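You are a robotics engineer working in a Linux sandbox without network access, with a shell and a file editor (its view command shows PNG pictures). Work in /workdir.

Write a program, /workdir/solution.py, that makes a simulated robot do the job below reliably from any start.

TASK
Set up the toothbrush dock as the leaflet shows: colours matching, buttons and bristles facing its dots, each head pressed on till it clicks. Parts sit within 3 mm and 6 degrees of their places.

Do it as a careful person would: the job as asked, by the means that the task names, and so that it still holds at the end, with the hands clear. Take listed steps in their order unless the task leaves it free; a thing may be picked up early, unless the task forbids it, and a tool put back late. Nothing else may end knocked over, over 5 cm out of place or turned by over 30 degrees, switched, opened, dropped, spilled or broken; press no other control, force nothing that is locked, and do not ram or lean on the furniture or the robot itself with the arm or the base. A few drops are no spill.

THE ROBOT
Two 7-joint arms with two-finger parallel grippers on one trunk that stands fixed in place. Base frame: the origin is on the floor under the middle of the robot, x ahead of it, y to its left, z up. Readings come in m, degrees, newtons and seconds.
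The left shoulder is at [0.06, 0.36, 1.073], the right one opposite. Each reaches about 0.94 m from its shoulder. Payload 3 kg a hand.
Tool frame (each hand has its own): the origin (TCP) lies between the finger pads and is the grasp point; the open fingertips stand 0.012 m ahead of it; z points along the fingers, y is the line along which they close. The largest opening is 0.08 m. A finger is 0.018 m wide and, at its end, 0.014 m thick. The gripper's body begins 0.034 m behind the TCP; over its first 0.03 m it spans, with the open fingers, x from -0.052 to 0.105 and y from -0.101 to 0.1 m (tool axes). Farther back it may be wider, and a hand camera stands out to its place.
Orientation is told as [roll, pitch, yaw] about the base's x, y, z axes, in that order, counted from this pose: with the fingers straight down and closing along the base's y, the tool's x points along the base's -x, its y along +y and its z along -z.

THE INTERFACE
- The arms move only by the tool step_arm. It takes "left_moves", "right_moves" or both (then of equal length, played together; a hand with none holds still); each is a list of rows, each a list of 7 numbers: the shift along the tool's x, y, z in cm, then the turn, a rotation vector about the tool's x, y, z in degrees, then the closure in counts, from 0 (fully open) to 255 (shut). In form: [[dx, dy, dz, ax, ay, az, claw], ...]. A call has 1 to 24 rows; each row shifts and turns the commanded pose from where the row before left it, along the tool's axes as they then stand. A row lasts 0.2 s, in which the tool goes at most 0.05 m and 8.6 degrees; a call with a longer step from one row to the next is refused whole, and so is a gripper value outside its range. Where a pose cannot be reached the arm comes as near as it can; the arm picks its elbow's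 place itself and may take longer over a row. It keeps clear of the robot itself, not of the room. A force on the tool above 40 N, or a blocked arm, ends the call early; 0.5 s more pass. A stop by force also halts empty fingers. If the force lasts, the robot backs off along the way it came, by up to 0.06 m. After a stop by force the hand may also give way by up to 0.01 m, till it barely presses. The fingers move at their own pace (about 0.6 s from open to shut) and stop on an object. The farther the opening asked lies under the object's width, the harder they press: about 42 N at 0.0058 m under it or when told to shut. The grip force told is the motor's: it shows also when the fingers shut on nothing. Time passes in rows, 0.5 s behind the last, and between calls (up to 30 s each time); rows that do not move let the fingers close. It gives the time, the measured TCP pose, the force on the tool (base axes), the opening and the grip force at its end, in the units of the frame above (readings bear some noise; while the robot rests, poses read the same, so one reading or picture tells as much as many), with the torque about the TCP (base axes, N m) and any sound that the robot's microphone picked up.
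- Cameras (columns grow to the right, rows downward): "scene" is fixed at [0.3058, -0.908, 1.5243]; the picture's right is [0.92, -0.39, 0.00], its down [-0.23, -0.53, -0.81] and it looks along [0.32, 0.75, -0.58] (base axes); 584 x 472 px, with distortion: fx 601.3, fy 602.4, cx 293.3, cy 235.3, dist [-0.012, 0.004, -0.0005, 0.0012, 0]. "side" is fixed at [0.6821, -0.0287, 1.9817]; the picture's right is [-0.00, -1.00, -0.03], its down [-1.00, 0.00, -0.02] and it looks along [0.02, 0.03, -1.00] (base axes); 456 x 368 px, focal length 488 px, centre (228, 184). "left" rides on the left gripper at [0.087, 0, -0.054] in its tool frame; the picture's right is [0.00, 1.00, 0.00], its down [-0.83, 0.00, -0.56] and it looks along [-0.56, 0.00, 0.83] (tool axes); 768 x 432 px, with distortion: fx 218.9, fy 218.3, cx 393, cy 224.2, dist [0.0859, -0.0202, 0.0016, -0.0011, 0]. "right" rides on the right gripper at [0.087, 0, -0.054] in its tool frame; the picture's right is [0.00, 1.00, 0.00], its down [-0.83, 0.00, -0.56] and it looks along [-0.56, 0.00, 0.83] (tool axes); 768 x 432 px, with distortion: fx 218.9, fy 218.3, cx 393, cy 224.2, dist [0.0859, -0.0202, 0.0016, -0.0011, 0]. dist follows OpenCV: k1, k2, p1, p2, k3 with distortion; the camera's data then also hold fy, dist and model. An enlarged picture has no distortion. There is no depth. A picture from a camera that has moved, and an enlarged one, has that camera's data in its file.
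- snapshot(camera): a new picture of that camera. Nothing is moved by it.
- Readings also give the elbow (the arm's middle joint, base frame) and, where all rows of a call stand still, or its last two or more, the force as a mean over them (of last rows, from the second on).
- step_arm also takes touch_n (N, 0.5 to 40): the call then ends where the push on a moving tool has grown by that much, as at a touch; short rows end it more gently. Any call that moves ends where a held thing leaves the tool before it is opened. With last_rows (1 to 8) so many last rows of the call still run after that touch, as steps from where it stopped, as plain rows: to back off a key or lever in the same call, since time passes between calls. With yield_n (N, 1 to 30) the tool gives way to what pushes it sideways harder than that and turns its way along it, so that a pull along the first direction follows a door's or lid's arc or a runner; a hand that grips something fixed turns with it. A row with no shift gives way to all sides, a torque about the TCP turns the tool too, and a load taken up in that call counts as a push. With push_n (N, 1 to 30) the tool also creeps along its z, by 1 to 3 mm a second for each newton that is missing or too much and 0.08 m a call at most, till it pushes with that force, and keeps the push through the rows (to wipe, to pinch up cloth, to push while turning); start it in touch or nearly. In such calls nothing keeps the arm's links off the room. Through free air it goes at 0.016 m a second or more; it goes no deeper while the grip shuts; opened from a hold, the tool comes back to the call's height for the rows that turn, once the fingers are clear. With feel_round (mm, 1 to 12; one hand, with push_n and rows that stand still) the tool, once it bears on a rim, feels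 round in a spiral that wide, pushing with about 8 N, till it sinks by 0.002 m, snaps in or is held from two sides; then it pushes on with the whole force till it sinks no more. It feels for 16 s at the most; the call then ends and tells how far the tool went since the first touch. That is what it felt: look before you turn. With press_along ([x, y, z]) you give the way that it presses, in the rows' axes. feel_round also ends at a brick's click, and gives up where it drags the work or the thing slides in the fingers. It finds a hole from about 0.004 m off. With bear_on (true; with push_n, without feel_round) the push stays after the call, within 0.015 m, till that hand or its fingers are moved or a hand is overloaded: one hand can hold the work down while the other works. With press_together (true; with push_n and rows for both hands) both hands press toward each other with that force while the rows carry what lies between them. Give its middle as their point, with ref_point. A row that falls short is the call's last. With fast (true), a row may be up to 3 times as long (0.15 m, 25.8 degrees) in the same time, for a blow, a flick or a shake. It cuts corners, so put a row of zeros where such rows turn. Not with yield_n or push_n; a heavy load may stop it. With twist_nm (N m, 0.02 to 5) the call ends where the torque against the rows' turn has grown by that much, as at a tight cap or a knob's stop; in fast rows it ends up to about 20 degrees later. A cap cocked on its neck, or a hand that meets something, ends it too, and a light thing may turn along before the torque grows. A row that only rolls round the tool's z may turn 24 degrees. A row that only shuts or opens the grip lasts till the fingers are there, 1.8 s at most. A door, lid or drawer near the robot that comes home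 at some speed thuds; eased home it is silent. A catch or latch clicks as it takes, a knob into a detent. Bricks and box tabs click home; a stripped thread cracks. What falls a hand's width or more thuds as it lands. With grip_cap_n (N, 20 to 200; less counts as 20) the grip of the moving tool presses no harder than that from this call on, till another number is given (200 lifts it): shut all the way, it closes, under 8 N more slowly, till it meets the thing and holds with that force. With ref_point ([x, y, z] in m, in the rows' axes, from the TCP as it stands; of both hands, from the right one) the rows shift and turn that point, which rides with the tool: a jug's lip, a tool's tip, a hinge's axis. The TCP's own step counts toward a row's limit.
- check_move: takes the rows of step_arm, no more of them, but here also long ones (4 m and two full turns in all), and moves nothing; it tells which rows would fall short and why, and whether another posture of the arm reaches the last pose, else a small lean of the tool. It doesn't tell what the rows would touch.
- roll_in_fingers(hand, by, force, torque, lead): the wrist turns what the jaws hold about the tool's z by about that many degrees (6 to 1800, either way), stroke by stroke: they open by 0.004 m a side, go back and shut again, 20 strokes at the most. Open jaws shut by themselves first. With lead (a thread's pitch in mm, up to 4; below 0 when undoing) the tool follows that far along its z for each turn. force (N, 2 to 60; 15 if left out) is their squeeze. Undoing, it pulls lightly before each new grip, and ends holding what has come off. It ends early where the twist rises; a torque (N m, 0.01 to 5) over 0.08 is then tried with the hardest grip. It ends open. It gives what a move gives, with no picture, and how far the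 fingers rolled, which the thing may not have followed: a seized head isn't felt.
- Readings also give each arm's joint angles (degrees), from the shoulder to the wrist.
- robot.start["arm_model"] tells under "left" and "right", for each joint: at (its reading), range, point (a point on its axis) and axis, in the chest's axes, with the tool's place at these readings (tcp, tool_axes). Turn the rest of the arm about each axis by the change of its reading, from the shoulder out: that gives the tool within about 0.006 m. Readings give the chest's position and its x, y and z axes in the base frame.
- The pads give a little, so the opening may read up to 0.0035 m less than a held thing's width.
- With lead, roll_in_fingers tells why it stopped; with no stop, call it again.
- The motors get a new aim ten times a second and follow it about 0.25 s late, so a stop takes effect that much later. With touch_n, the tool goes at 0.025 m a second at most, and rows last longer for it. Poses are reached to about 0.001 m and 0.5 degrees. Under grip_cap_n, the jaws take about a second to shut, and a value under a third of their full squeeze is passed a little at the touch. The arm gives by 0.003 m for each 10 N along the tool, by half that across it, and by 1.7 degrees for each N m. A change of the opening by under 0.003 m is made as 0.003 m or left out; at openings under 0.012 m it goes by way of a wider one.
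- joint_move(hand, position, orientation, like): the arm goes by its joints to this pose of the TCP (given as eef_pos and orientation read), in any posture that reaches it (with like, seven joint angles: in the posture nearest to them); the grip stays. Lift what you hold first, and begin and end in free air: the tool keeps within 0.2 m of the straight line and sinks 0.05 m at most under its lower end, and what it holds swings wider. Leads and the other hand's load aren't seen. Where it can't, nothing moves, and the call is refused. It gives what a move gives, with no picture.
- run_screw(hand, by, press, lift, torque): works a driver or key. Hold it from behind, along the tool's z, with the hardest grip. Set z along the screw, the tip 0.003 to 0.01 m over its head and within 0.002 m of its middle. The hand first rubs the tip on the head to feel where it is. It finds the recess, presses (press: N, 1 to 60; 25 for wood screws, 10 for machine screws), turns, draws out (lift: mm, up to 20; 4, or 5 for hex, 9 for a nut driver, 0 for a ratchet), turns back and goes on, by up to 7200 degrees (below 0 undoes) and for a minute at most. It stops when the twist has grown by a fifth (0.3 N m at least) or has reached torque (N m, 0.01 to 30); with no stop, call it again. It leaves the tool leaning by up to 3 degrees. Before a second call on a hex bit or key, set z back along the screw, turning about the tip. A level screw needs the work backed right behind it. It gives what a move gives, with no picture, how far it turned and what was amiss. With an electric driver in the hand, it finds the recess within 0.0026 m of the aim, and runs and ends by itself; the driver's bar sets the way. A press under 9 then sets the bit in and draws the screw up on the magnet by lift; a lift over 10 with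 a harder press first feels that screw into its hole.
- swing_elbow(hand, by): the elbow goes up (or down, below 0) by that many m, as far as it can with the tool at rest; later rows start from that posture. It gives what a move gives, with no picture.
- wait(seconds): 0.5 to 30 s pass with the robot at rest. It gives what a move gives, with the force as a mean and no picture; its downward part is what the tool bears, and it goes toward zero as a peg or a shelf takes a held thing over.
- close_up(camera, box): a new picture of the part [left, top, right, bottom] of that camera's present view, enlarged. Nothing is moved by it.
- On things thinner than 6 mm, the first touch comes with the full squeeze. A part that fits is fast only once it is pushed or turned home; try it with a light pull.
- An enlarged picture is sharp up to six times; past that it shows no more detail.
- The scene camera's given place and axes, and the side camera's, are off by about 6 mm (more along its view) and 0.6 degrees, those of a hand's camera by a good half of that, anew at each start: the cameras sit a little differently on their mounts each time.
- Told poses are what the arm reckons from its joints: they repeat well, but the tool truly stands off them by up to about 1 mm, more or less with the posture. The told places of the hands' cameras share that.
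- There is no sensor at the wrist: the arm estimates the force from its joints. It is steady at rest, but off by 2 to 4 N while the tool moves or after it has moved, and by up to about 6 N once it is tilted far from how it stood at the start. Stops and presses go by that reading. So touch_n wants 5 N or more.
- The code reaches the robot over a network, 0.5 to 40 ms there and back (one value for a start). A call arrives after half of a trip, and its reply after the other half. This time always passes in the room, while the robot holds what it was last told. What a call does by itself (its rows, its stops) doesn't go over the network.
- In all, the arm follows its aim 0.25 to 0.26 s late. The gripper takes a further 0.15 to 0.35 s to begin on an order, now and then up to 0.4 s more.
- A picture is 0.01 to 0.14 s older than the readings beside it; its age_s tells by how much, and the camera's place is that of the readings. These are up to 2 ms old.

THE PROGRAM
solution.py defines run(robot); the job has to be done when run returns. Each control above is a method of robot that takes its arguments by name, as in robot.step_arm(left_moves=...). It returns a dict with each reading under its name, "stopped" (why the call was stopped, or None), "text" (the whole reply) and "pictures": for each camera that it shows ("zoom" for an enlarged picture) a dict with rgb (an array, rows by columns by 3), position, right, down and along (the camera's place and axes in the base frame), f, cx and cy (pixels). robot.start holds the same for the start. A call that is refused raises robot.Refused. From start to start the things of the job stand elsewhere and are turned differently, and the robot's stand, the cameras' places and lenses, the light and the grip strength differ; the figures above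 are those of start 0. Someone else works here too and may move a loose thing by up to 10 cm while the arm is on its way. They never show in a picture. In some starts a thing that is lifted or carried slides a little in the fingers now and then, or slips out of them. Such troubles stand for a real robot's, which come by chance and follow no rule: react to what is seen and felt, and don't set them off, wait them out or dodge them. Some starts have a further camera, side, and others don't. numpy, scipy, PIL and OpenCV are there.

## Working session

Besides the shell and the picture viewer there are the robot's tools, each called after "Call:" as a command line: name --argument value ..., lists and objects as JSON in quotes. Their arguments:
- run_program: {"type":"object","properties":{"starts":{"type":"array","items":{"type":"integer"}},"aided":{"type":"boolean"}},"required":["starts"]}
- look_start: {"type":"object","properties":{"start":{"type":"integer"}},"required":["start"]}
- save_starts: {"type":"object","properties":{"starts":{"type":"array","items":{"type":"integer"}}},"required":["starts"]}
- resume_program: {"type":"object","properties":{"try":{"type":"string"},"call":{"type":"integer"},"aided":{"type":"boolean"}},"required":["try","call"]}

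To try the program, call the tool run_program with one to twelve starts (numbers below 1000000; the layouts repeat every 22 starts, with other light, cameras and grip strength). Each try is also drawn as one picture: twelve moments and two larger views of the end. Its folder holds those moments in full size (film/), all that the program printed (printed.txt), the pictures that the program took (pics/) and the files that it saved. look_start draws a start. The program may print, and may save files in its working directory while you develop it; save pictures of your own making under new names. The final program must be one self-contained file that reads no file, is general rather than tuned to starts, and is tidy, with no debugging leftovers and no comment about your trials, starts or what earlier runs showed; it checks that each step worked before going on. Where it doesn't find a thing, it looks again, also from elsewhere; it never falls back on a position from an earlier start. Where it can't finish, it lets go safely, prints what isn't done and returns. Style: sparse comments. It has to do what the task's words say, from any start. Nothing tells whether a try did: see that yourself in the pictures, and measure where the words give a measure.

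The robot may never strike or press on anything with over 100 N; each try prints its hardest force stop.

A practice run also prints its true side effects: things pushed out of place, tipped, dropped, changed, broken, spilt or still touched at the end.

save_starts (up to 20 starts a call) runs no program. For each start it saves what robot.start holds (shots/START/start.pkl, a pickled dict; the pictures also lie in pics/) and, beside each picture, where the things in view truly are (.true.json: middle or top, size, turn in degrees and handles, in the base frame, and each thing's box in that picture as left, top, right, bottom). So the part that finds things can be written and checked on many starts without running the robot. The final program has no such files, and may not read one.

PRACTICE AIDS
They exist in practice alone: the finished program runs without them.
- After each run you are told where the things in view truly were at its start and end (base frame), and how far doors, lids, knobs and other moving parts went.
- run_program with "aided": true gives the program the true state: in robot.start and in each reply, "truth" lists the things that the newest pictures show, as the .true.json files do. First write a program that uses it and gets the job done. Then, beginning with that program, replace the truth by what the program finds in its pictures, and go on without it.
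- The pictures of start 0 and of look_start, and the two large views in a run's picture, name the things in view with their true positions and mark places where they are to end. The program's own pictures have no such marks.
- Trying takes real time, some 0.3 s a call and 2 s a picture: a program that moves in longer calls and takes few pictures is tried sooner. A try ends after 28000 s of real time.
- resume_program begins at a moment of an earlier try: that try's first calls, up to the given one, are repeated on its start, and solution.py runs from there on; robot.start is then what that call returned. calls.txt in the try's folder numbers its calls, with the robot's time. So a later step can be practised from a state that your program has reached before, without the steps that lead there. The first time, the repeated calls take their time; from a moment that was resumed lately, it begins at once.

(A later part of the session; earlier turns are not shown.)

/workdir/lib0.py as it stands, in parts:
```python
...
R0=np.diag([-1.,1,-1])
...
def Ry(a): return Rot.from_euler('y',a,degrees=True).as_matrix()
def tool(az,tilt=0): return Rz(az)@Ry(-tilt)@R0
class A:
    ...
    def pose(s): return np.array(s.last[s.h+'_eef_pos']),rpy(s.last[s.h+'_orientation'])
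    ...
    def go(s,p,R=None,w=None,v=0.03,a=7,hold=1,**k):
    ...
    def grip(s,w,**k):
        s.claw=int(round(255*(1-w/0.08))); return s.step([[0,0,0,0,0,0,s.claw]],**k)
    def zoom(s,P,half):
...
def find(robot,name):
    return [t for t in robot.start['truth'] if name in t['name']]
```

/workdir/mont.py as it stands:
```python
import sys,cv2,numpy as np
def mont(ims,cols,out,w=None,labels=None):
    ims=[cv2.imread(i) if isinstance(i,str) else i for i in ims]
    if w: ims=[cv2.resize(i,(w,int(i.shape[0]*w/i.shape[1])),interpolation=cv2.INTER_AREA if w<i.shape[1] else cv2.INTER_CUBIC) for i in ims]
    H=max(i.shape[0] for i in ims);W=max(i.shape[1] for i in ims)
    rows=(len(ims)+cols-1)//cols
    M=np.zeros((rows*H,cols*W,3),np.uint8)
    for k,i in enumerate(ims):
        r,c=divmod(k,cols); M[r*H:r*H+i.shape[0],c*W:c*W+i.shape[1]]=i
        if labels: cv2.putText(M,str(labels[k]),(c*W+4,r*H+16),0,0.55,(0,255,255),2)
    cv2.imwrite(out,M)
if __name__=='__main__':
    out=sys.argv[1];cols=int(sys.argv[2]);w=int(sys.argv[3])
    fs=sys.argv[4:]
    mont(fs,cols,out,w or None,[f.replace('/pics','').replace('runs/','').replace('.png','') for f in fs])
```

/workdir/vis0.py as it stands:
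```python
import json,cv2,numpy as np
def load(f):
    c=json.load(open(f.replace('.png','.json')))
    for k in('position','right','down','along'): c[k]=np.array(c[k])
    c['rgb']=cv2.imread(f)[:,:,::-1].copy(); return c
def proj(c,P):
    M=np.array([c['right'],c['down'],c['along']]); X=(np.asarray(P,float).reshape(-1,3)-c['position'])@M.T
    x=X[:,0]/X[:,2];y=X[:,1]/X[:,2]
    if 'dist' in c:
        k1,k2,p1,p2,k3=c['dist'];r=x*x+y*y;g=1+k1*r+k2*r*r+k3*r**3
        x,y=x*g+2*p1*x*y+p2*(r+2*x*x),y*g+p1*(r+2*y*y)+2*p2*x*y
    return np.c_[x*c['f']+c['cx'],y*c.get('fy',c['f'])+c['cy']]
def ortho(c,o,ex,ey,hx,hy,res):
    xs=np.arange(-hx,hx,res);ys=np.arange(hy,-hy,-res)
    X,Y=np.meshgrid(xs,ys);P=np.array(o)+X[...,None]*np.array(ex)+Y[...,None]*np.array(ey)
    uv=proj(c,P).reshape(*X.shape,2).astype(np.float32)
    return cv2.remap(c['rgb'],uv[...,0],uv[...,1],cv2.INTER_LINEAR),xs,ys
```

View /workdir/pics/a.png

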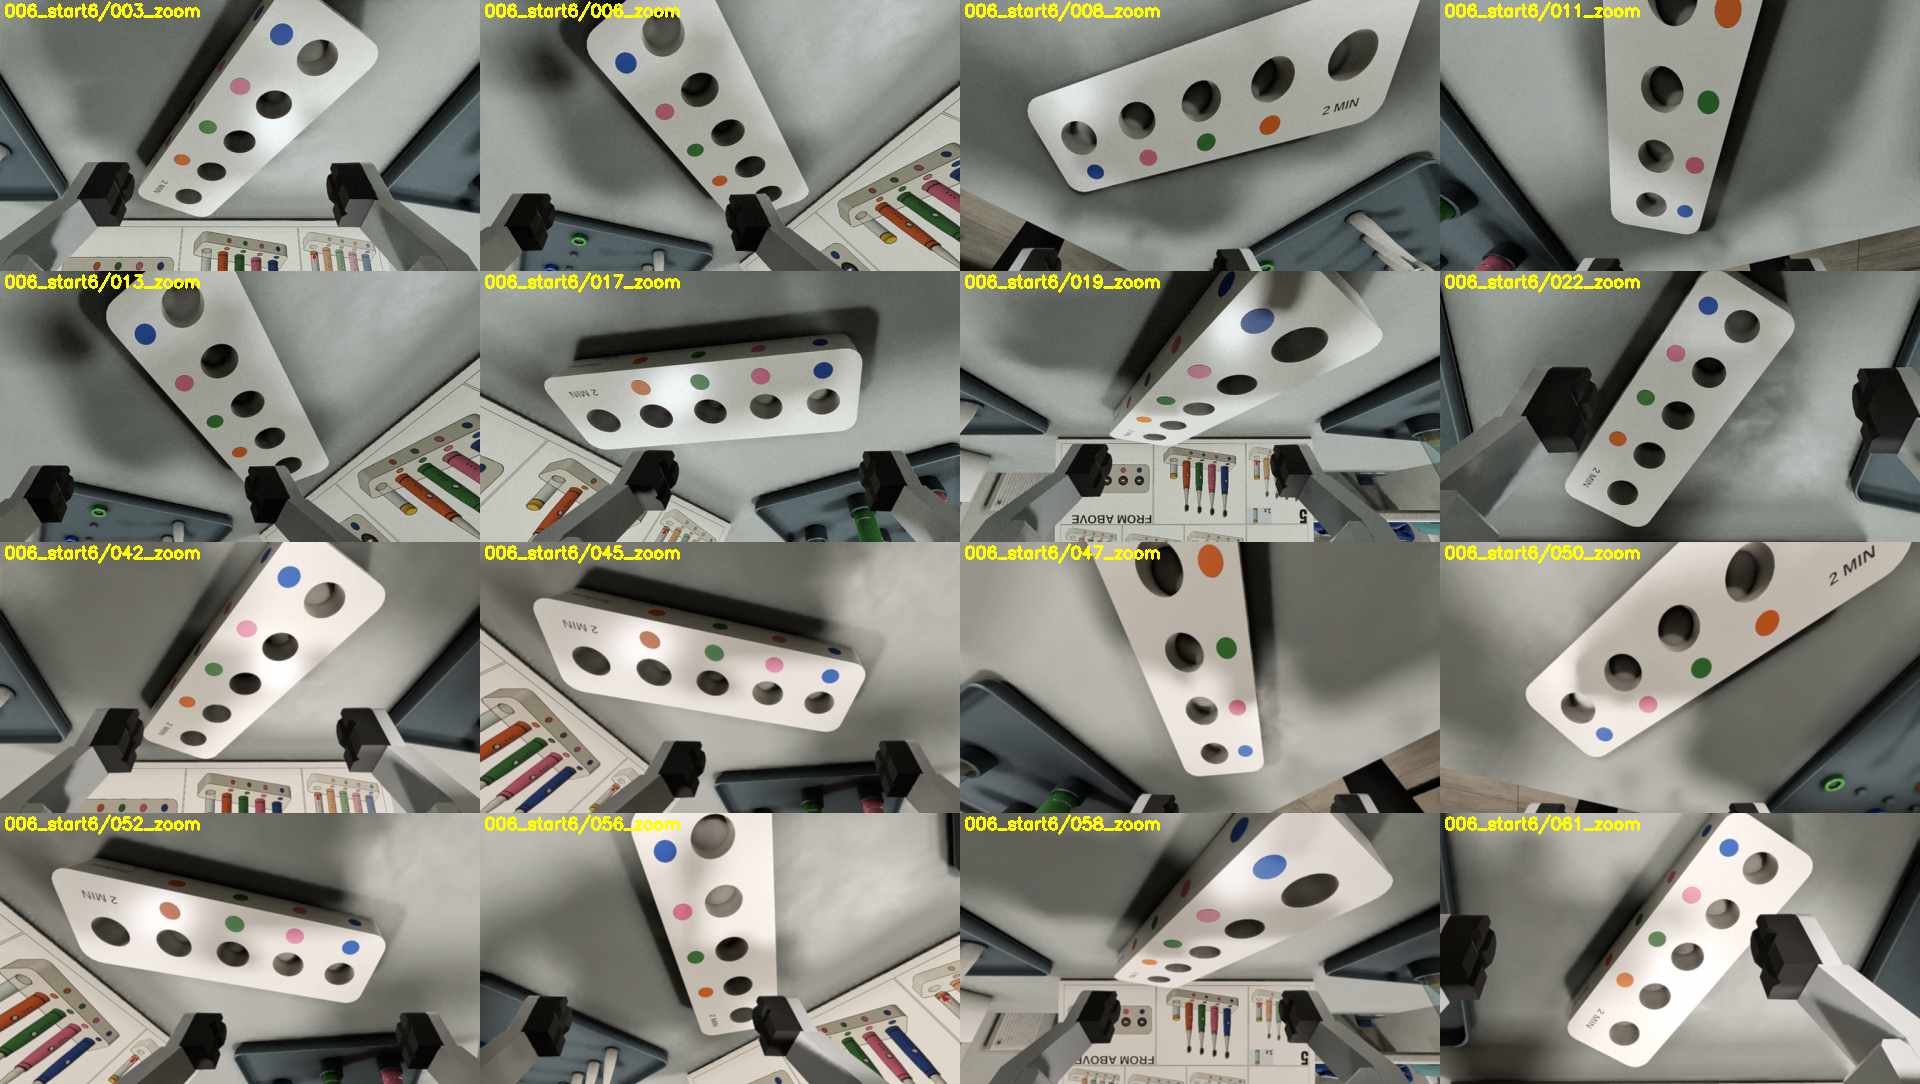

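```bash
cd /workdir; cat > cal0.py <<'E'
import glob,sys
from vis0 import *
from scipy.spatial.transform import Rotation as Rot
from scipy.optimize import least_squares
from scipy.ndimage import gaussian_filter1d, maximum_filter1d
def rot(v): return cv2.Rodrigues(np.asarray(v,float))[0]
def Rz(a): return rot([0,0,np.radians(a)])
class View:
    def __init__(s,c,m=np.zeros(6)):
        s.img=c['rgb'].astype(np.float32);s.f=c['f'];s.c=np.array([c['cx'],c['cy']])
        u,_,vt=np.linalg.svd(np.array([c['right'],c['down'],c['along']]));s.M0=u@vt;s.p0=np.array(c['position']);s.set(m)
    def set(s,m): s.pos=s.p0+m[:3]@s.M0; s.M=rot(m[3:6])@s.M0; return s
    def proj(s,P):
        X=(P-s.pos)@s.M.T; return X[...,:2]/X[...,2:]*s.f+s.c
    def samp(s,uv): 
        uv=uv.astype(np.float32);return cv2.remap(s.img,uv[...,0],uv[...,1],cv2.INTER_LINEAR,borderMode=cv2.BORDER_REPLICATE)
def dockmodel(g=(0.048,0.01375,0.031,0.0075,0.0)):
    a=np.linspace(0,2*np.pi,24,endpoint=False);n=np.c_[np.cos(a),np.sin(a),0*a];P=[];N=[]
    for k in range(5):
        P.append([(k-2)*g[0],0,0]+g[1]*n);N.append(n)
        if k<4:P.append([(k-2)*g[0],-g[2],g[4]]+g[3]*n);N.append(n)
    return np.vstack(P),np.vstack(N)
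def track(v,P,N,R,t,sig):
    rng=np.random.default_rng(0)
    for it,reach in enumerate([45,12,5,3]):
        W=P@R.T+t;uv=v.proj(W);T=np.cross(N,[0,0,1])@R.T
        tg=v.proj(W+1e-4*T)-uv;n=np.c_[-tg[:,1],tg[:,0]];n/=np.linalg.norm(n,axis=1)[:,None]
        n*=np.sign(((v.proj(W+1e-4*N@R.T)-uv)*n).sum(1))[:,None]
        s=np.arange(-reach-3,reach+3.1,.5)
        pr=v.samp(uv[:,None]+s[None,:,None]*n[:,None]).min(2)
        d=gaussian_filter1d(pr,2,axis=1,order=1)/(gaussian_filter1d(pr,4,axis=1)+20)
        ok=(uv>5).all(1)&(uv<np.array(v.img.shape[1::-1])-5).all(1)
        d[~ok]=0
        J=np.stack([((v.proj(W+1e-5*e)-uv)*n).sum(1)/1e-5 for e in np.eye(3)]+[((v.proj(t+(W-t)@rot(1e-5*e).T)-uv)*n).sum(1)/1e-5 for e in np.eye(3)],1)
        if it==0:
            D=rng.normal(size=(4000,6))*sig
            sc=gaussian_filter1d(maximum_filter1d(np.clip(d,0,.05),5,axis=1),3,axis=1)
            idx=np.clip(np.round((D@J.T-s[0])*2).astype(int),0,len(s)-1)
            dx=D[sc[np.arange(len(P)),idx].sum(1).argmax()]
        else:
            k=d[:,6:-6].argmax(1)+6;i=np.arange(len(P));a,b,c=d[i,k-1],d[i,k],d[i,k+1]
            off=s[k]+.5*np.clip(.5*(a-c)/np.minimum(a-2*b+c,-1e-9),-1,1);w0=(b>.025)*1.
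            dx=np.zeros(6)
            for _ in range(6):
                r=off-J@dx;w=w0/(1+(r/(reach/6))**2)
                dx=np.linalg.solve((J.T*w)@J+np.diag(1/sig**2),(J.T*w)@off)
            pts=uv+off[:,None]*n;good=(w0>0)&(abs(off-J@dx)<1.2)
        t=t+dx[:3];R=rot(dx[3:])@R
    return R,t,(good,pts,n),np.std((off-J@dx)[good])
def calib(fs,d,yaw,verbose=True,free=False):
    P,N=dockmodel();R=Rz(yaw);t=np.array(d)+R@[0,.006,.015];V=[];Ms=[]
    for f in fs:
        v=View(load(f));R2,t2,m,sd=track(v,P,N,R,t,np.array([.005,.005,.005,.01,.01,.02]))
        if verbose:print(f[-12:],np.round((t2-t)*1000,1),np.round(Rot.from_matrix(R2@R.T).as_rotvec(degrees=True),2),m[0].sum(),round(sd,2))
        V.append(v);Ms.append(m)
    def res(x,split=False):
        g=np.array([0.048,0.01375,0.031,0.0075,0.0])+(x[10:15] if free else 0)
        W=dockmodel(g)[0]@Rz(yaw+x[9]).T+t+x[6:9];o=[]
        for v,(g_,pts,n) in zip(V,Ms):
            o.append((((v.set(x[:6]).proj(W)-pts)*n).sum(1))[g_])
        return o if split else np.concatenate(o+[x[:3]/.004,x[3:6]/.006])
    r=least_squares(res,np.zeros(15 if free else 10),x_scale=np.r_[[.001]*3,[.003]*3,[.001]*3,.2,[.001]*(5 if free else 0)],loss='soft_l1')
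    x=r.x
    print('cam',np.round(x[:3]*1000,2),np.round(np.degrees(x[3:6]),2),'dock',np.round(x[6:9]*1000,2),round(x[9],2),np.round(x[10:]*1000,2),'rms',[round(float(np.sqrt((o**2).mean())),2) for o in res(x,True)])
    return x
if __name__=='__main__':
    fs=sorted(glob.glob('runs/006_start6/pics/*zoom.png'))
    for F in (fs[:8],fs[8:]):
        calib(F,[0.737,0.02,0.755],-33)
        calib(F,[0.737,0.02,0.755],-33,False,True)
        calib(F[:6],[0.737,0.02,0.755],-33,False)
        calib([F[i] for i in (0,2,5,6,7)],[0.737,0.02,0.755],-33,False)
        calib([F[i] for i in (0,1,5,6)],[0.737,0.02,0.755],-33,False)
        calib([F[i] for i in (0,2,7)],[0.737,0.02,0.755],-33,False)
E
python3 cal0.py
```

```text
003_zoom.png [-0.7 -5.9  0.6] [-0.27  0.03 -0.7 ] 216 0.25
006_zoom.png [-4.2 -1.9  1.1] [ 0.31 -0.41 -0.66] 205 0.3
008_zoom.png [-1.   3.2  1.1] [ 0.71 -0.7  -0.59] 212 0.34
011_zoom.png [3.9 2.7 1. ] [-0.14 -0.28 -0.58] 165 0.3
013_zoom.png [-4.2 -1.8  1. ] [ 0.32 -0.4  -0.67] 205 0.31
017_zoom.png [ 2.9 -5.7  0.6] [-0.4   0.15 -0.74] 216 0.24
019_zoom.png [-1.1 -6.2  0.1] [-0.17  0.14 -0.68] 216 0.25
022_zoom.png [-0.2 -6.7  0.7] [-0.2  -0.17 -0.71] 216 0.25
cam [4.97 1.11 1.45] [-0.05  0.06  0.32] dock [ 0.68 -1.14  0.31] -0.37 [] rms [0.49, 0.58, 0.51, 0.58, 0.5, 0.67, 0.47, 0.42]
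cam [5.07 1.19 1.75] [-0.06  0.09  0.31] dock [ 0.49 -1.18  0.47] -0.38 [-0.08 -0.17 -0.08 -0.24  0.  ] rms [0.34, 0.45, 0.33, 0.49, 0.33, 0.55, 0.39, 0.21]
cam [ 5.17  4.22 -3.39] [-0.01  0.13  0.29] dock [ 0.69 -1.18  6.1 ] -0.41 [] rms [0.49, 0.6, 0.5, 0.54, 0.5, 0.64]
cam [4.75 1.61 1.15] [-0.11  0.03  0.27] dock [ 0.65 -1.22  0.74] -0.41 [] rms [0.45, 0.51, 0.54, 0.48, 0.45]
cam [4.69 1.02 1.23] [-0.03  0.13 -0.06] dock [ 0.45 -1.94  0.45] -0.78 [] rms [0.44, 0.49, 0.42, 0.38]
cam [4.42 0.72 1.85] [-0.   -0.09  0.35] dock [ 0.7  -0.92 -0.12] -0.28 [] rms [0.4, 0.48, 0.41]
042_zoom.png [-0.3 -0.7  0.1] [-0.57  0.44 -0.62] 212 0.36
045_zoom.png [ 0.4 -1.4  0.7] [-0.91  0.19 -0.64] 215 0.32
047_zoom.png [ 1.7 -0.9  0.8] [-0.35 -0.21 -0.54] 180 0.36
050_zoom.png [ 1.6 -0.4  1. ] [ 1.27 -0.99 -0.53] 167 0.32
052_zoom.png [ 0.5 -1.6  0.8] [-0.97  0.21 -0.63] 216 0.32
056_zoom.png [ 0.2  0.3 -0.3] [ 0.15  0.12 -0.48] 186 0.39
058_zoom.png [-0.6 -0.4 -0.2] [-0.43  0.54 -0.63] 211 0.35
061_zoom.png [-0.  -0.4 -0.2] [-0.5   0.25 -0.59] 216 0.28
cam [-0.56 -0.89  1.74] [ 0.29 -0.18 -0.22] dock [ 0.76 -0.65 -0.82] -0.67 [] rms [0.56, 0.55, 0.6, 0.7, 0.57, 0.67, 0.53, 0.46]
cam [-0.39 -1.07  1.98] [ 0.33 -0.13 -0.17] dock [ 0.68 -0.66 -0.78] -0.63 [ 0.04 -0.22 -0.02 -0.28 -0.1 ] rms [0.31, 0.25, 0.33, 0.47, 0.27, 0.46, 0.38, 0.22]
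cam [-0.83 -7.04 10.56] [ 0.34 -0.28 -0.13] dock [  0.77  -0.49 -11.54] -0.54 [] rms [0.56, 0.55, 0.58, 0.67, 0.56, 0.67]
cam [-0.44 -0.34  1.34] [ 0.22 -0.18 -0.18] dock [ 0.77 -0.45 -0.42] -0.63 [] rms [0.57, 0.56, 0.58, 0.54, 0.45]
cam [-0.64 -0.44  1.28] [ 0.25 -0.26 -0.09] dock [ 0.71 -0.31 -0.4 ] -0.52 [] rms [0.57, 0.55, 0.58, 0.52]
cam [-0.22 -0.49  1.54] [ 0.21 -0.12 -0.26] dock [ 0.75 -0.67 -0.68] -0.73 [] rms [0.53, 0.55, 0.44]
```

```bash
cd /workdir; cat > e1.py <<'E'
def campose(cam,az,dep):
    R=Rz(az)@Ry(-(56-dep))@R0
    return np.array(cam)-R@np.array([.087,0,-.054]),R
def view(a,P,az,dep,dist,halfs):
    P=np.array(P);dirn=Rz(az)@np.array([np.cos(np.radians(dep)),0,-np.sin(np.radians(dep))])
    p,R=campose(P-dirn*dist,az,dep); a.go(p,R)
    for dz,h in halfs: a.zoom(P+[0,0,dz],h)
def run(robot):
    L=A(robot,'left');R=A(robot,'right')
    t=find(robot,'dock')[0];d=np.array(t['centre'])+[0,0,0.015]
    for a,sg,home in ((L,1,[0.55,0.3,1.05]),(R,-1,[0.55,-0.3,1.05])):
        a.go(home,tool(0),w=0.08)
        for off,az,tilt in [((-.07,0,.10),0,0),((-.07,0,.10),-70*sg,0),((-.07,0,.10),-140*sg,0),((-.07,0,.10),50*sg,0),((-.06,0,.06),0,25),((-.12,0.05*sg,.16),0,-20)]:
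            if az==50*sg: a.go(d+off,tool(-45*sg))
            a.go(d+off,tool(az,tilt))
            a.zoom(d,0.12)
        a.go(home,tool(0),w=0.08)
    h=np.array(find(robot,'pink toothbrush')[0]['centre'])
    L.go([h[0]-0.1,h[1],1.0],tool(0))
    view(L,h+[0,0,.04],-30,12,0.16,[(-0.04,0.08),(0.012,0.03),(-0.04,0.035)])
    L.go([h[0]-0.1,h[1],1.0],tool(0))
    L.go([h[0],h[1],0.95],tool(-54),w=0.035)
    L.zoom(h,0.06)
    L.go([h[0],h[1],0.8645])
    L.zoom(h,0.08)
    L.grip(0)
    L.zoom(h,0.08)
    L.go([h[0],h[1],1.08])
    r=robot.snapshot(camera='left');print([t for t in r['truth'] if 'pink tooth' in t['name']])
    L.go([0.55,0.0,1.1],tool(0))
    L.zoom([0.55,0,1.05],0.08)
    R.last=L.last
    view(R,[0.55,0,1.04],90,0,0.26,[(0,0.08),(0.06,0.035),(-0.045,0.035)])
    view(R,[0.55,0,1.0],90,-25,0.24,[(0,0.035)])
    R.go([0.55,-0.3,1.05],tool(0))
    L.go([h[0],h[1],1.08],tool(-54))
    L.go([h[0],h[1],0.90])
    L.go([h[0],h[1],0.862],touch_n=6)
    L.grip(0.04)
    L.go([h[0],h[1],1.0])
    tm=np.array(find(robot,'sand')[0]['centre'])
    L.go([0.75,0.15,1.0],tool(0))
    L.go([0.80,0.20,0.90],tool(40,25))
    L.zoom(tm,0.06)
    L.go([0.55,0.3,1.05],tool(0))
    hd=find(robot,'brush head')[0];g=np.array(hd['centre']);az=hd['yaw']+90
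    R.go([g[0]-0.05,g[1],0.95],tool(0))
    view(R,g+[0,0,0.03],0,15,0.17,[(-0.03,0.05),(0,0.02)])
    R.go([g[0],g[1],0.90],tool(az),w=0.024)
    R.zoom(g,0.05)
    R.go([g[0],g[1],0.822])
    R.zoom(g,0.05)
    R.grip(0)
    R.zoom(g,0.05)
    R.go([g[0],g[1],0.87],v=0.005)
    R.go([g[0],g[1],1.0])
    R.zoom([g[0],g[1],0.97],0.05)
    R.go([0.55,0.0,1.1],tool(0))
    L.last=R.last
    view(L,[0.55,0,1.07],-90,0,0.26,[(0,0.05),(0.03,0.025)])
    R.go([0.55,0.0,1.1],tool(-90))
    L.zoom([0.55,0,1.07],0.05)
    R.go([0.55,0.0,1.1],tool(0))
    R.go([0.55,0.0,1.1],tool(90,60))
    p,Rr=R.pose()
    L.zoom(p+Rr[:,2]*0.07,0.02)
    r=robot.snapshot(camera='left');print([t for t in r['truth'] if 'head' in t['name']])
E
cat lib0.py e1.py > solution.py
```

```text
(no output)
```

Call:
run_program --starts '[6]' --aided true

```text
start 6: the program ran to its end; ended at 124 s after 85 calls; force stops 0; side effects: tb head0 is still touched; picture: runs/007_start6/film.png
truly, at the start (base frame, m): toothbrush dock middle [0.737, 0.02, 0.755], turned -33.0 degrees; blue toothbrush handle middle [0.752, 0.377, 0.82], turned -79.0 degrees; blue marker ring middle [0.628, -0.323, 0.75], turned -13.0 degrees; pink toothbrush handle middle [0.643, 0.291, 0.82], turned -144.0 degrees; pink marker ring middle [0.653, -0.425, 0.744], turned -148.0 degrees; green toothbrush handle middle [0.726, 0.27, 0.82], turned -94.0 degrees; green marker ring middle [0.655, -0.218, 0.75], turned -90.0 degrees; orange toothbrush handle middle [0.669, 0.397, 0.82], turned -54.0 degrees; orange marker ring middle [0.692, -0.332, 0.75], turned -117.0 degrees; sand timer middle [0.821, 0.304, 0.791], turned -104.0 degrees; brush head middle [0.773, -0.218, 0.792], turned -110.0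 degrees; brush head middle [0.773, -0.267, 0.792], turned -75.0 degrees; brush head middle [0.773, -0.315, 0.792], turned -55.0 degrees; brush head middle [0.773, -0.362, 0.792], turned -100.0 degrees; brush head tray middle [0.715, -0.29, 0.753], turned -90.0 degrees; handle tray middle [0.739, 0.324, 0.753], turned -104.0 degrees
truly, at the end (base frame, m): toothbrush dock middle [0.737, 0.02, 0.755], turned -33.0 degrees; blue toothbrush handle middle [0.752, 0.377, 0.82], turned -79.0 degrees; blue marker ring middle [0.628, -0.323, 0.75], turned -13.0 degrees; pink toothbrush handle middle [0.643, 0.291, 0.82], turned -144.0 degrees; pink marker ring middle [0.653, -0.425, 0.744], turned -148.0 degrees; green toothbrush handle middle [0.726, 0.27, 0.82], turned -94.0 degrees; green marker ring middle [0.655, -0.218, 0.75], turned -90.0 degrees; orange toothbrush handle middle [0.669, 0.397, 0.82], turned -54.0 degrees; orange marker ring middle [0.692, -0.332, 0.75], turned -117.0 degrees; sand timer middle [0.821, 0.304, 0.791], turned -104.0 degrees; brush head middle [0.55, 0.027, 1.086], turned 0.0 degrees; brush head middle [0.773, -0.267, 0.792], turned -75.0 degrees; brush head middle [0.773, -0.315, 0.792], turned -55.0 degrees; brush head middle [0.773, -0.362, 0.792], turned -100.0 degrees; handle tray middle [0.739, 0.324, 0.753], turned -104.0 degrees
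77, 484, 360] [ 0.691  -0.1873  0.8766] 531.5
right 11 {} t=104.9 [0.7724, -0.2178, 0.8713] [0.0, -0.3, -20.0] F [-0.3, -1.0, 1.5] T [0.08, -0.12, -0.15] w 0.0116 35.1 q [9.6, 44.5, 2.2, 82.1, -2.1, 53.2, 32.4] None [] 3.0s
      err mm [-0.6  0.2  1.3] deg [-0.1  -0.28  0.  ]
right 6 {} t=106.6 [0.7729, -0.2181, 1.0016] [0.0, -0.2, -20.0] F [0.9, -0.6, 0.4] T [0.05, 0.0, -0.02] w 0.0116 34.7 q [9.6, 35.9, 2.3, 76.8, -1.6, 67.1, 32.1] None [] 1.8s
      err mm [-0.1 -0.1  1.6] deg [-0.07 -0.19 -0.  ]
zoom [301, 176, 484, 359] [ 0.6911 -0.1875  1.055 ] 531.2
right 12 {} t=109.6 [0.5493, 0.001, 1.101] [-0.3, 0.2, -0.1] F [1.5, -0.1, 0.8] T [0.12, 0.01, -0.06] w 0.0116 35.2 q [23.9, 9.7, 13.5, 101.8, -2.5, 69.0, 38.2] None [] 3.5s
      err mm [-0.7  1.   1. ] deg [-0.3  0.2 -0.1]
left 16 {} t=113.3 [0.5505, 0.167, 1.1118] [0.0, -56.0, -90.0] F [-0.8, 1.4, -0.4] T [-0.1, 0.07, 0.2] w 0.04 0.0 q [36.6, -7.8, -29.4, 129.6, 59.7, 65.0, -113.9] None [] 4.3s
      err mm [ 0.5  0.4 -0.1] deg [-0.  0. -0.]
zoom [350, 181, 434, 265] [0.5505 0.26   1.0708] 1134.9
zoom [371, 227, 413, 269] [0.5506 0.26   1.0709] 2272.2
right 14 {} t=117.2 [0.5495, 0.0006, 1.1007] [0.2, -0.1, -89.6] F [-0.6, 0.0, 0.6] T [-0.11, -0.09, 0.02] w 0.0116 35.5 q [84.0, 14.3, -52.2, 102.1, 11.8, 69.3, 118.0] None [] 4.7s
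      err mm [-0.5  0.6  0.7] deg [-0.1 -0.2  0.4]
zoom [350, 181, 434, 265] [0.5504 0.2601 1.071 ] 1134.9
right 14 {} t=120.6 [0.5496, -0.0, 1.1012] [0.1, 0.0, -0.1] F [0.1, 0.4, 0.4] T [0.07, -0.06, -0.05] w 0.0116 35.1 q [72.2, 11.6, -38.9, 102.1, 7.8, 68.9, 31.2] None [] 3.9s
      err mm [-0.4 -0.   1.2] deg [ 0.1 -0.  -0.1]
right 16 {} t=124.3 [0.5498, 0.0007, 1.1006] [0.0, -59.8, 89.8] F [0.1, -2.9, 0.6] T [0.06, -0.1, -0.04] w 0.0116 35.0 q [67.7, 2.3, -42.3, 123.0, 77.0, 54.4, -113.2] None [] 4.7s
      err mm [-0.2  0.7  0.6] deg [-0.2  0.  -0.2]
zoom [370, 196, 414, 240] [0.5505 0.2603 1.071 ] 2161.5
[{'name': 'brush head', 'centre': [0.55, 0.028, 1.086], 'size': [0.016, 0.019, 0.086], 'yaw': 0.0, 'tilt': 60, 'foot_top_z': [1.055, 1.116]}, {'name': 'brush head', 'centre': [0.773, -0.267, 0.792], 'size': [0.016, 0.019, 0.086], 'yaw': -75.0, 'tilt': 0, 'foot_top_z': [0.749, 0.835]}, {'name': 'brush head', 'centre': [0.773, -0.315, 0.792], 'size': [0.016, 0.019, 0.086], 'yaw': -55.0, 'tilt': 0, 'foot_top_z': [0.749, 0.835]}, {'name': 'brush head', 'centre': [0.773, -0.362, 0.792], 'size': [0.016, 0.019, 0.086], 'yaw': -100.0, 'tilt': 0, 'foot_top_z': [0.749, 0.835]}]
```

```bash
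cd /workdir; d=$(ls -d runs/* | tail -1); echo $d; grep -v 'err mm' $d/printed.txt | tail -62| sed 's/ q \[[^]]*\]//' | cut -c1-250; Z=($d/pics/*zoom.png); python3 mont.py pics/a.png 3 640 ${Z[@]:12:12};  python3 mont.py pics/b.png 3 640 ${Z[@]:24}
```

```text
runs/007_start6
right 15 {} t=41.6 [0.6671, 0.0205, 0.8712] [0.2, 0.0, -50.1] F [-0.8, -1.1, 0.8] T [0.23, -0.23, -0.03] w 0.08 0.0 None [] 2.6s
zoom [320, 118, 580, 377] [0.6115 0.0876 0.9248] 378.7
right 9 {} t=44.0 [0.6771, 0.0203, 0.831] [0.3, -24.8, -0.2] F [1.3, 0.6, -1.1] T [-0.1, 0.05, -0.02] w 0.08 0.0 None [] 1.3s
zoom [243, 100, 541, 398] [0.5755 0.0209 0.8435] 330.3
right 8 {} t=46.1 [0.6178, -0.0293, 0.9311] [-0.1, 20.0, -0.1] F [0.5, -1.1, 2.8] T [0.2, -0.03, -0.17] w 0.08 0.0 None [] 1.2s
zoom [338, 224, 526, 412] [ 0.5543 -0.0287  1.0116] 531.8
right 12 {} t=49.1 [0.5489, -0.2987, 1.0515] [0.3, -0.2, 0.1] F [-0.5, -0.4, 1.8] T [0.11, -0.11, 0.08] w 0.08 0.1 None [] 1.6s
left 3 {} t=50.2 [0.5427, 0.2908, 1.0004] [0.0, 0.1, 0.4] F [-0.1, 0.8, -1.0] T [0.1, -0.21, 0.05] w 0.08 0.2 None [] 0.9s
left 9 {} t=52.7 [0.5936, 0.3197, 0.9157] [-0.3, -43.9, -29.6] F [-0.2, 0.8, 0.8] T [0.03, 0.14, -0.08] w 0.08 0.1 None [] 1.5s
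zoom [289, 68, 496, 275] [0.5071 0.3688 0.8944] 470.9
zoom [351, 197, 434, 280] [0.5071 0.3688 0.8944] 1149.6
zoom [347, 127, 438, 217] [0.5071 0.3688 0.8945] 1071.0
left 9 {} t=55.4 [0.5426, 0.2914, 1.0005] [0.0, 0.3, 0.2] F [-0.4, 1.3, -1.3] T [0.1, -0.16, 0.09] w 0.08 0.1 None [] 1.5s
left 9 {} t=57.7 [0.6427, 0.2917, 0.95] [-0.1, 0.0, -53.9] F [0.0, 0.3, 0.7] T [0.01, -0.03, 0.1] w 0.035 0.1 None [] 1.6s
zoom [327, 125, 458, 256] [0.5916 0.3613 1.0039] 733.4
left 4 {} t=59.1 [0.6426, 0.2911, 0.8642] [-0.1, 0.0, -53.8] F [0.9, 0.6, 0.0] T [0.05, 0.09, 0.08] w 0.035 0.0 None [] 0.9s
zoom [259, 118, 527, 387] [0.5916 0.3609 0.918 ] 364.3
left 1 {} t=60.2 [0.6425, 0.2911, 0.8643] [-0.1, 0.0, -53.8] F [0.7, 1.0, -0.1] T [0.03, 0.11, 0.06] w 0.022 35.0 None [] 1.0s
zoom [259, 118, 528, 387] [0.5916 0.3609 0.9181] 364.3
left 9 {} t=62.6 [0.6432, 0.2918, 1.08] [-0.1, 0.0, -53.8] F [0.4, 0.0, -1.0] T [0.05, 0.0, 0.0] w 0.022 35.3 None [] 2.6s
[{'name': 'pink toothbrush handle', 'centre': [0.644, 0.291, 1.035], 'size': [0.026, 0.026, 0.147], 'yaw': -144.0, 'tilt': 0, 'foot_top_z': [0.962, 1.109]}]
left 12 {} t=65.7 [0.551, 0.0003, 1.0997] [0.0, -0.1, 0.2] F [0.9, 0.6, -1.5] T [-0.07, -0.03, 0.04] w 0.022 35.2 None [] 3.1s
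zoom [261, 114, 523, 375] [4.6460e-01 1.0000e-04 1.1533e+00] 374.4
right 16 {} t=69.5 [0.5504, -0.165, 1.0833] [0.4, -56.0, 89.5] F [-0.3, -3.6, 1.3] T [-0.07, -0.11, -0.13] w 0.08 0.2 None [] 3.7s
zoom [325, 154, 461, 290] [ 0.5491 -0.2582  1.0412] 703.8
zoom [364, 243, 423, 303] [ 0.5491 -0.2582  1.0412] 1607.3
zoom [363, 154, 423, 214] [ 0.5491 -0.2582  1.0412] 1595.3
right 5 {} t=71.1 [0.5502, -0.1495, 0.9777] [0.1, -81.1, 89.8] F [-0.4, -3.8, 1.4] T [-0.13, 0.03, 0.09] w 0.08 0.0 None [] 1.5s
zoom [361, 190, 425, 254] [ 0.5496 -0.2161  0.9004] 1486.2
right 18 {} t=75.3 [0.5497, -0.2992, 1.051] [-0.2, -0.1, 0.0] F [-0.5, 0.5, 0.0] T [-0.13, 0.04, -0.15] w 0.08 0.0 None [] 4.1s
left 12 {} t=78.2 [0.6429, 0.2921, 1.0798] [0.0, 0.1, -53.6] F [-0.1, -1.1, -0.3] T [0.14, -0.11, 0.2] w 0.022 34.6 None [] 3.2s
left 8 {} t=80.3 [0.6426, 0.2911, 0.8994] [0.0, 0.1, -53.5] F [0.1, -1.3, -0.3] T [0.27, -0.08, 0.17] w 0.022 35.0 None [] 2.2s
left 3 {'touch_n': 6} t=82.7 [0.643, 0.2914, 0.8639] [0.0, 0.1, -54.0] F [0.6, 1.1, -0.9] T [0.11, 0.1, 0.18] w 0.022 35.0 stopped in row 3 (left hand): the force on the tool changed by as much as was asked; the commanded pose now lies on the row's l
left 1 {} t=83.8 [0.643, 0.2914, 0.8639] [0.0, 0.1, -54.0] F [0.6, 1.0, -0.8] T [0.09, 0.08, 0.19] w 0.04 0.0 None [] 1.4s
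left 6 {} t=85.5 [0.6431, 0.2912, 1.0006] [0.0, 0.1, -54.0] F [0.0, 0.5, -1.1] T [0.15, -0.09, -0.04] w 0.04 0.1 None [] 1.2s
left 9 {} t=88.0 [0.7495, 0.1503, 1.0004] [-0.1, -0.2, 0.0] F [1.4, 0.9, -0.3] T [-0.04, 0.13, 0.12] w 0.04 0.0 None [] 1.8s
left 8 {} t=90.2 [0.8004, 0.1997, 0.9003] [-0.2, -25.0, 40.0] F [-0.6, -0.7, -0.4] T [0.09, -0.17, 0.09] w 0.04 0.0 None [] 1.4s
zoom [400, 155, 519, 274] [0.7232 0.135  0.9128] 803.0
left 12 {} t=93.1 [0.5501, 0.3005, 1.0501] [-0.2, -0.1, 0.2] F [0.3, -0.8, -0.8] T [0.36, -0.06, 0.02] w 0.04 0.2 None [] 1.9s
right 9 {} t=95.5 [0.7231, -0.2182, 0.9506] [-0.1, -0.1, 0.0] F [1.0, -0.7, 0.7] T [0.04, 0.06, -0.2] w 0.08 0.0 None [] 1.6s
right 7 {} t=97.5 [0.7094, -0.2178, 0.8839] [0.0, -41.2, 0.1] F [1.1, 0.1, -0.8] T [0.02, -0.09, 0.02] w 0.08 0.0 None [] 1.3s
zoom [331, 124, 453, 247] [ 0.6088 -0.2176  0.867 ] 781.8
zoom [366, 195, 418, 247] [ 0.6087 -0.2175  0.8671] 1831.0
right 8 {} t=99.8 [0.7727, -0.2176, 0.9014] [0.0, -0.2, -20.0] F [1.0, 0.5, 1.5] T [0.07, 0.0, -0.03] w 0.0236 0.1 None [] 1.3s
zoom [333, 141, 452, 260] [ 0.6911 -0.1873  0.9549] 804.9
right 4 {} t=101.1 [0.7727, -0.2178, 0.8231] [0.0, -0.2, -20.0] F [1.6, -1.4, 0.1] T [0.13, 0.11, -0.04] w 0.0236 0.0 None [] 0.8s
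zoom [301, 177, 484, 360] [ 0.6911 -0.1873  0.8766] 531.5
right 1 {} t=102.1 [0.7727, -0.2178, 0.8232] [0.0, -0.3, -20.0] F [1.4, -1.4, 0.3] T [0.14, 0.08, -0.05] w 0.0116 35.4 None [] 0.8s
zoom [301, 177, 484, 360] [ 0.691  -0.1873  0.8766] 531.5
right 11 {} t=104.9 [0.7724, -0.2178, 0.8713] [0.0, -0.3, -20.0] F [-0.3, -1.0, 1.5] T [0.08, -0.12, -0.15] w 0.0116 35.1 None [] 3.0s
right 6 {} t=106.6 [0.7729, -0.2181, 1.0016] [0.0, -0.2, -20.0] F [0.9, -0.6, 0.4] T [0.05, 0.0, -0.02] w 0.0116 34.7 None [] 1.8s
zoom [301, 176, 484, 359] [ 0.6911 -0.1875  1.055 ] 531.2
right 12 {} t=109.6 [0.5493, 0.001, 1.101] [-0.3, 0.2, -0.1] F [1.5, -0.1, 0.8] T [0.12, 0.01, -0.06] w 0.0116 35.2 None [] 3.5s
left 16 {} t=113.3 [0.5505, 0.167, 1.1118] [0.0, -56.0, -90.0] F [-0.8, 1.4, -0.4] T [-0.1, 0.07, 0.2] w 0.04 0.0 None [] 4.3s
zoom [350, 181, 434, 265] [0.5505 0.26   1.0708] 1134.9
zoom [371, 227, 413, 269] [0.5506 0.26   1.0709] 2272.2
right 14 {} t=117.2 [0.5495, 0.0006, 1.1007] [0.2, -0.1, -89.6] F [-0.6, 0.0, 0.6] T [-0.11, -0.09, 0.02] w 0.0116 35.5 None [] 4.7s
zoom [350, 181, 434, 265] [0.5504 0.2601 1.071 ] 1134.9
right 14 {} t=120.6 [0.5496, -0.0, 1.1012] [0.1, 0.0, -0.1] F [0.1, 0.4, 0.4] T [0.07, -0.06, -0.05] w 0.0116 35.1 None [] 3.9s
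right 16 {} t=124.3 [0.5498, 0.0007, 1.1006] [0.0, -59.8, 89.8] F [0.1, -2.9, 0.6] T [0.06, -0.1, -0.04] w 0.0116 35.0 None [] 4.7s
zoom [370, 196, 414, 240] [0.5505 0.2603 1.071 ] 2161.5
[{'name': 'brush head', 'centre': [0.55, 0.028, 1.086], 'size': [0.016, 0.019, 0.086], 'yaw': 0.0, 'tilt': 60, 'foot_top_z': [1.055, 1.116]}, {'name': 'brush head', 'centre': [0.773, -0.267, 0.792], 'size': [0.016, 0.019, 0.086], 'yaw': -75.0, 'tilt'
```

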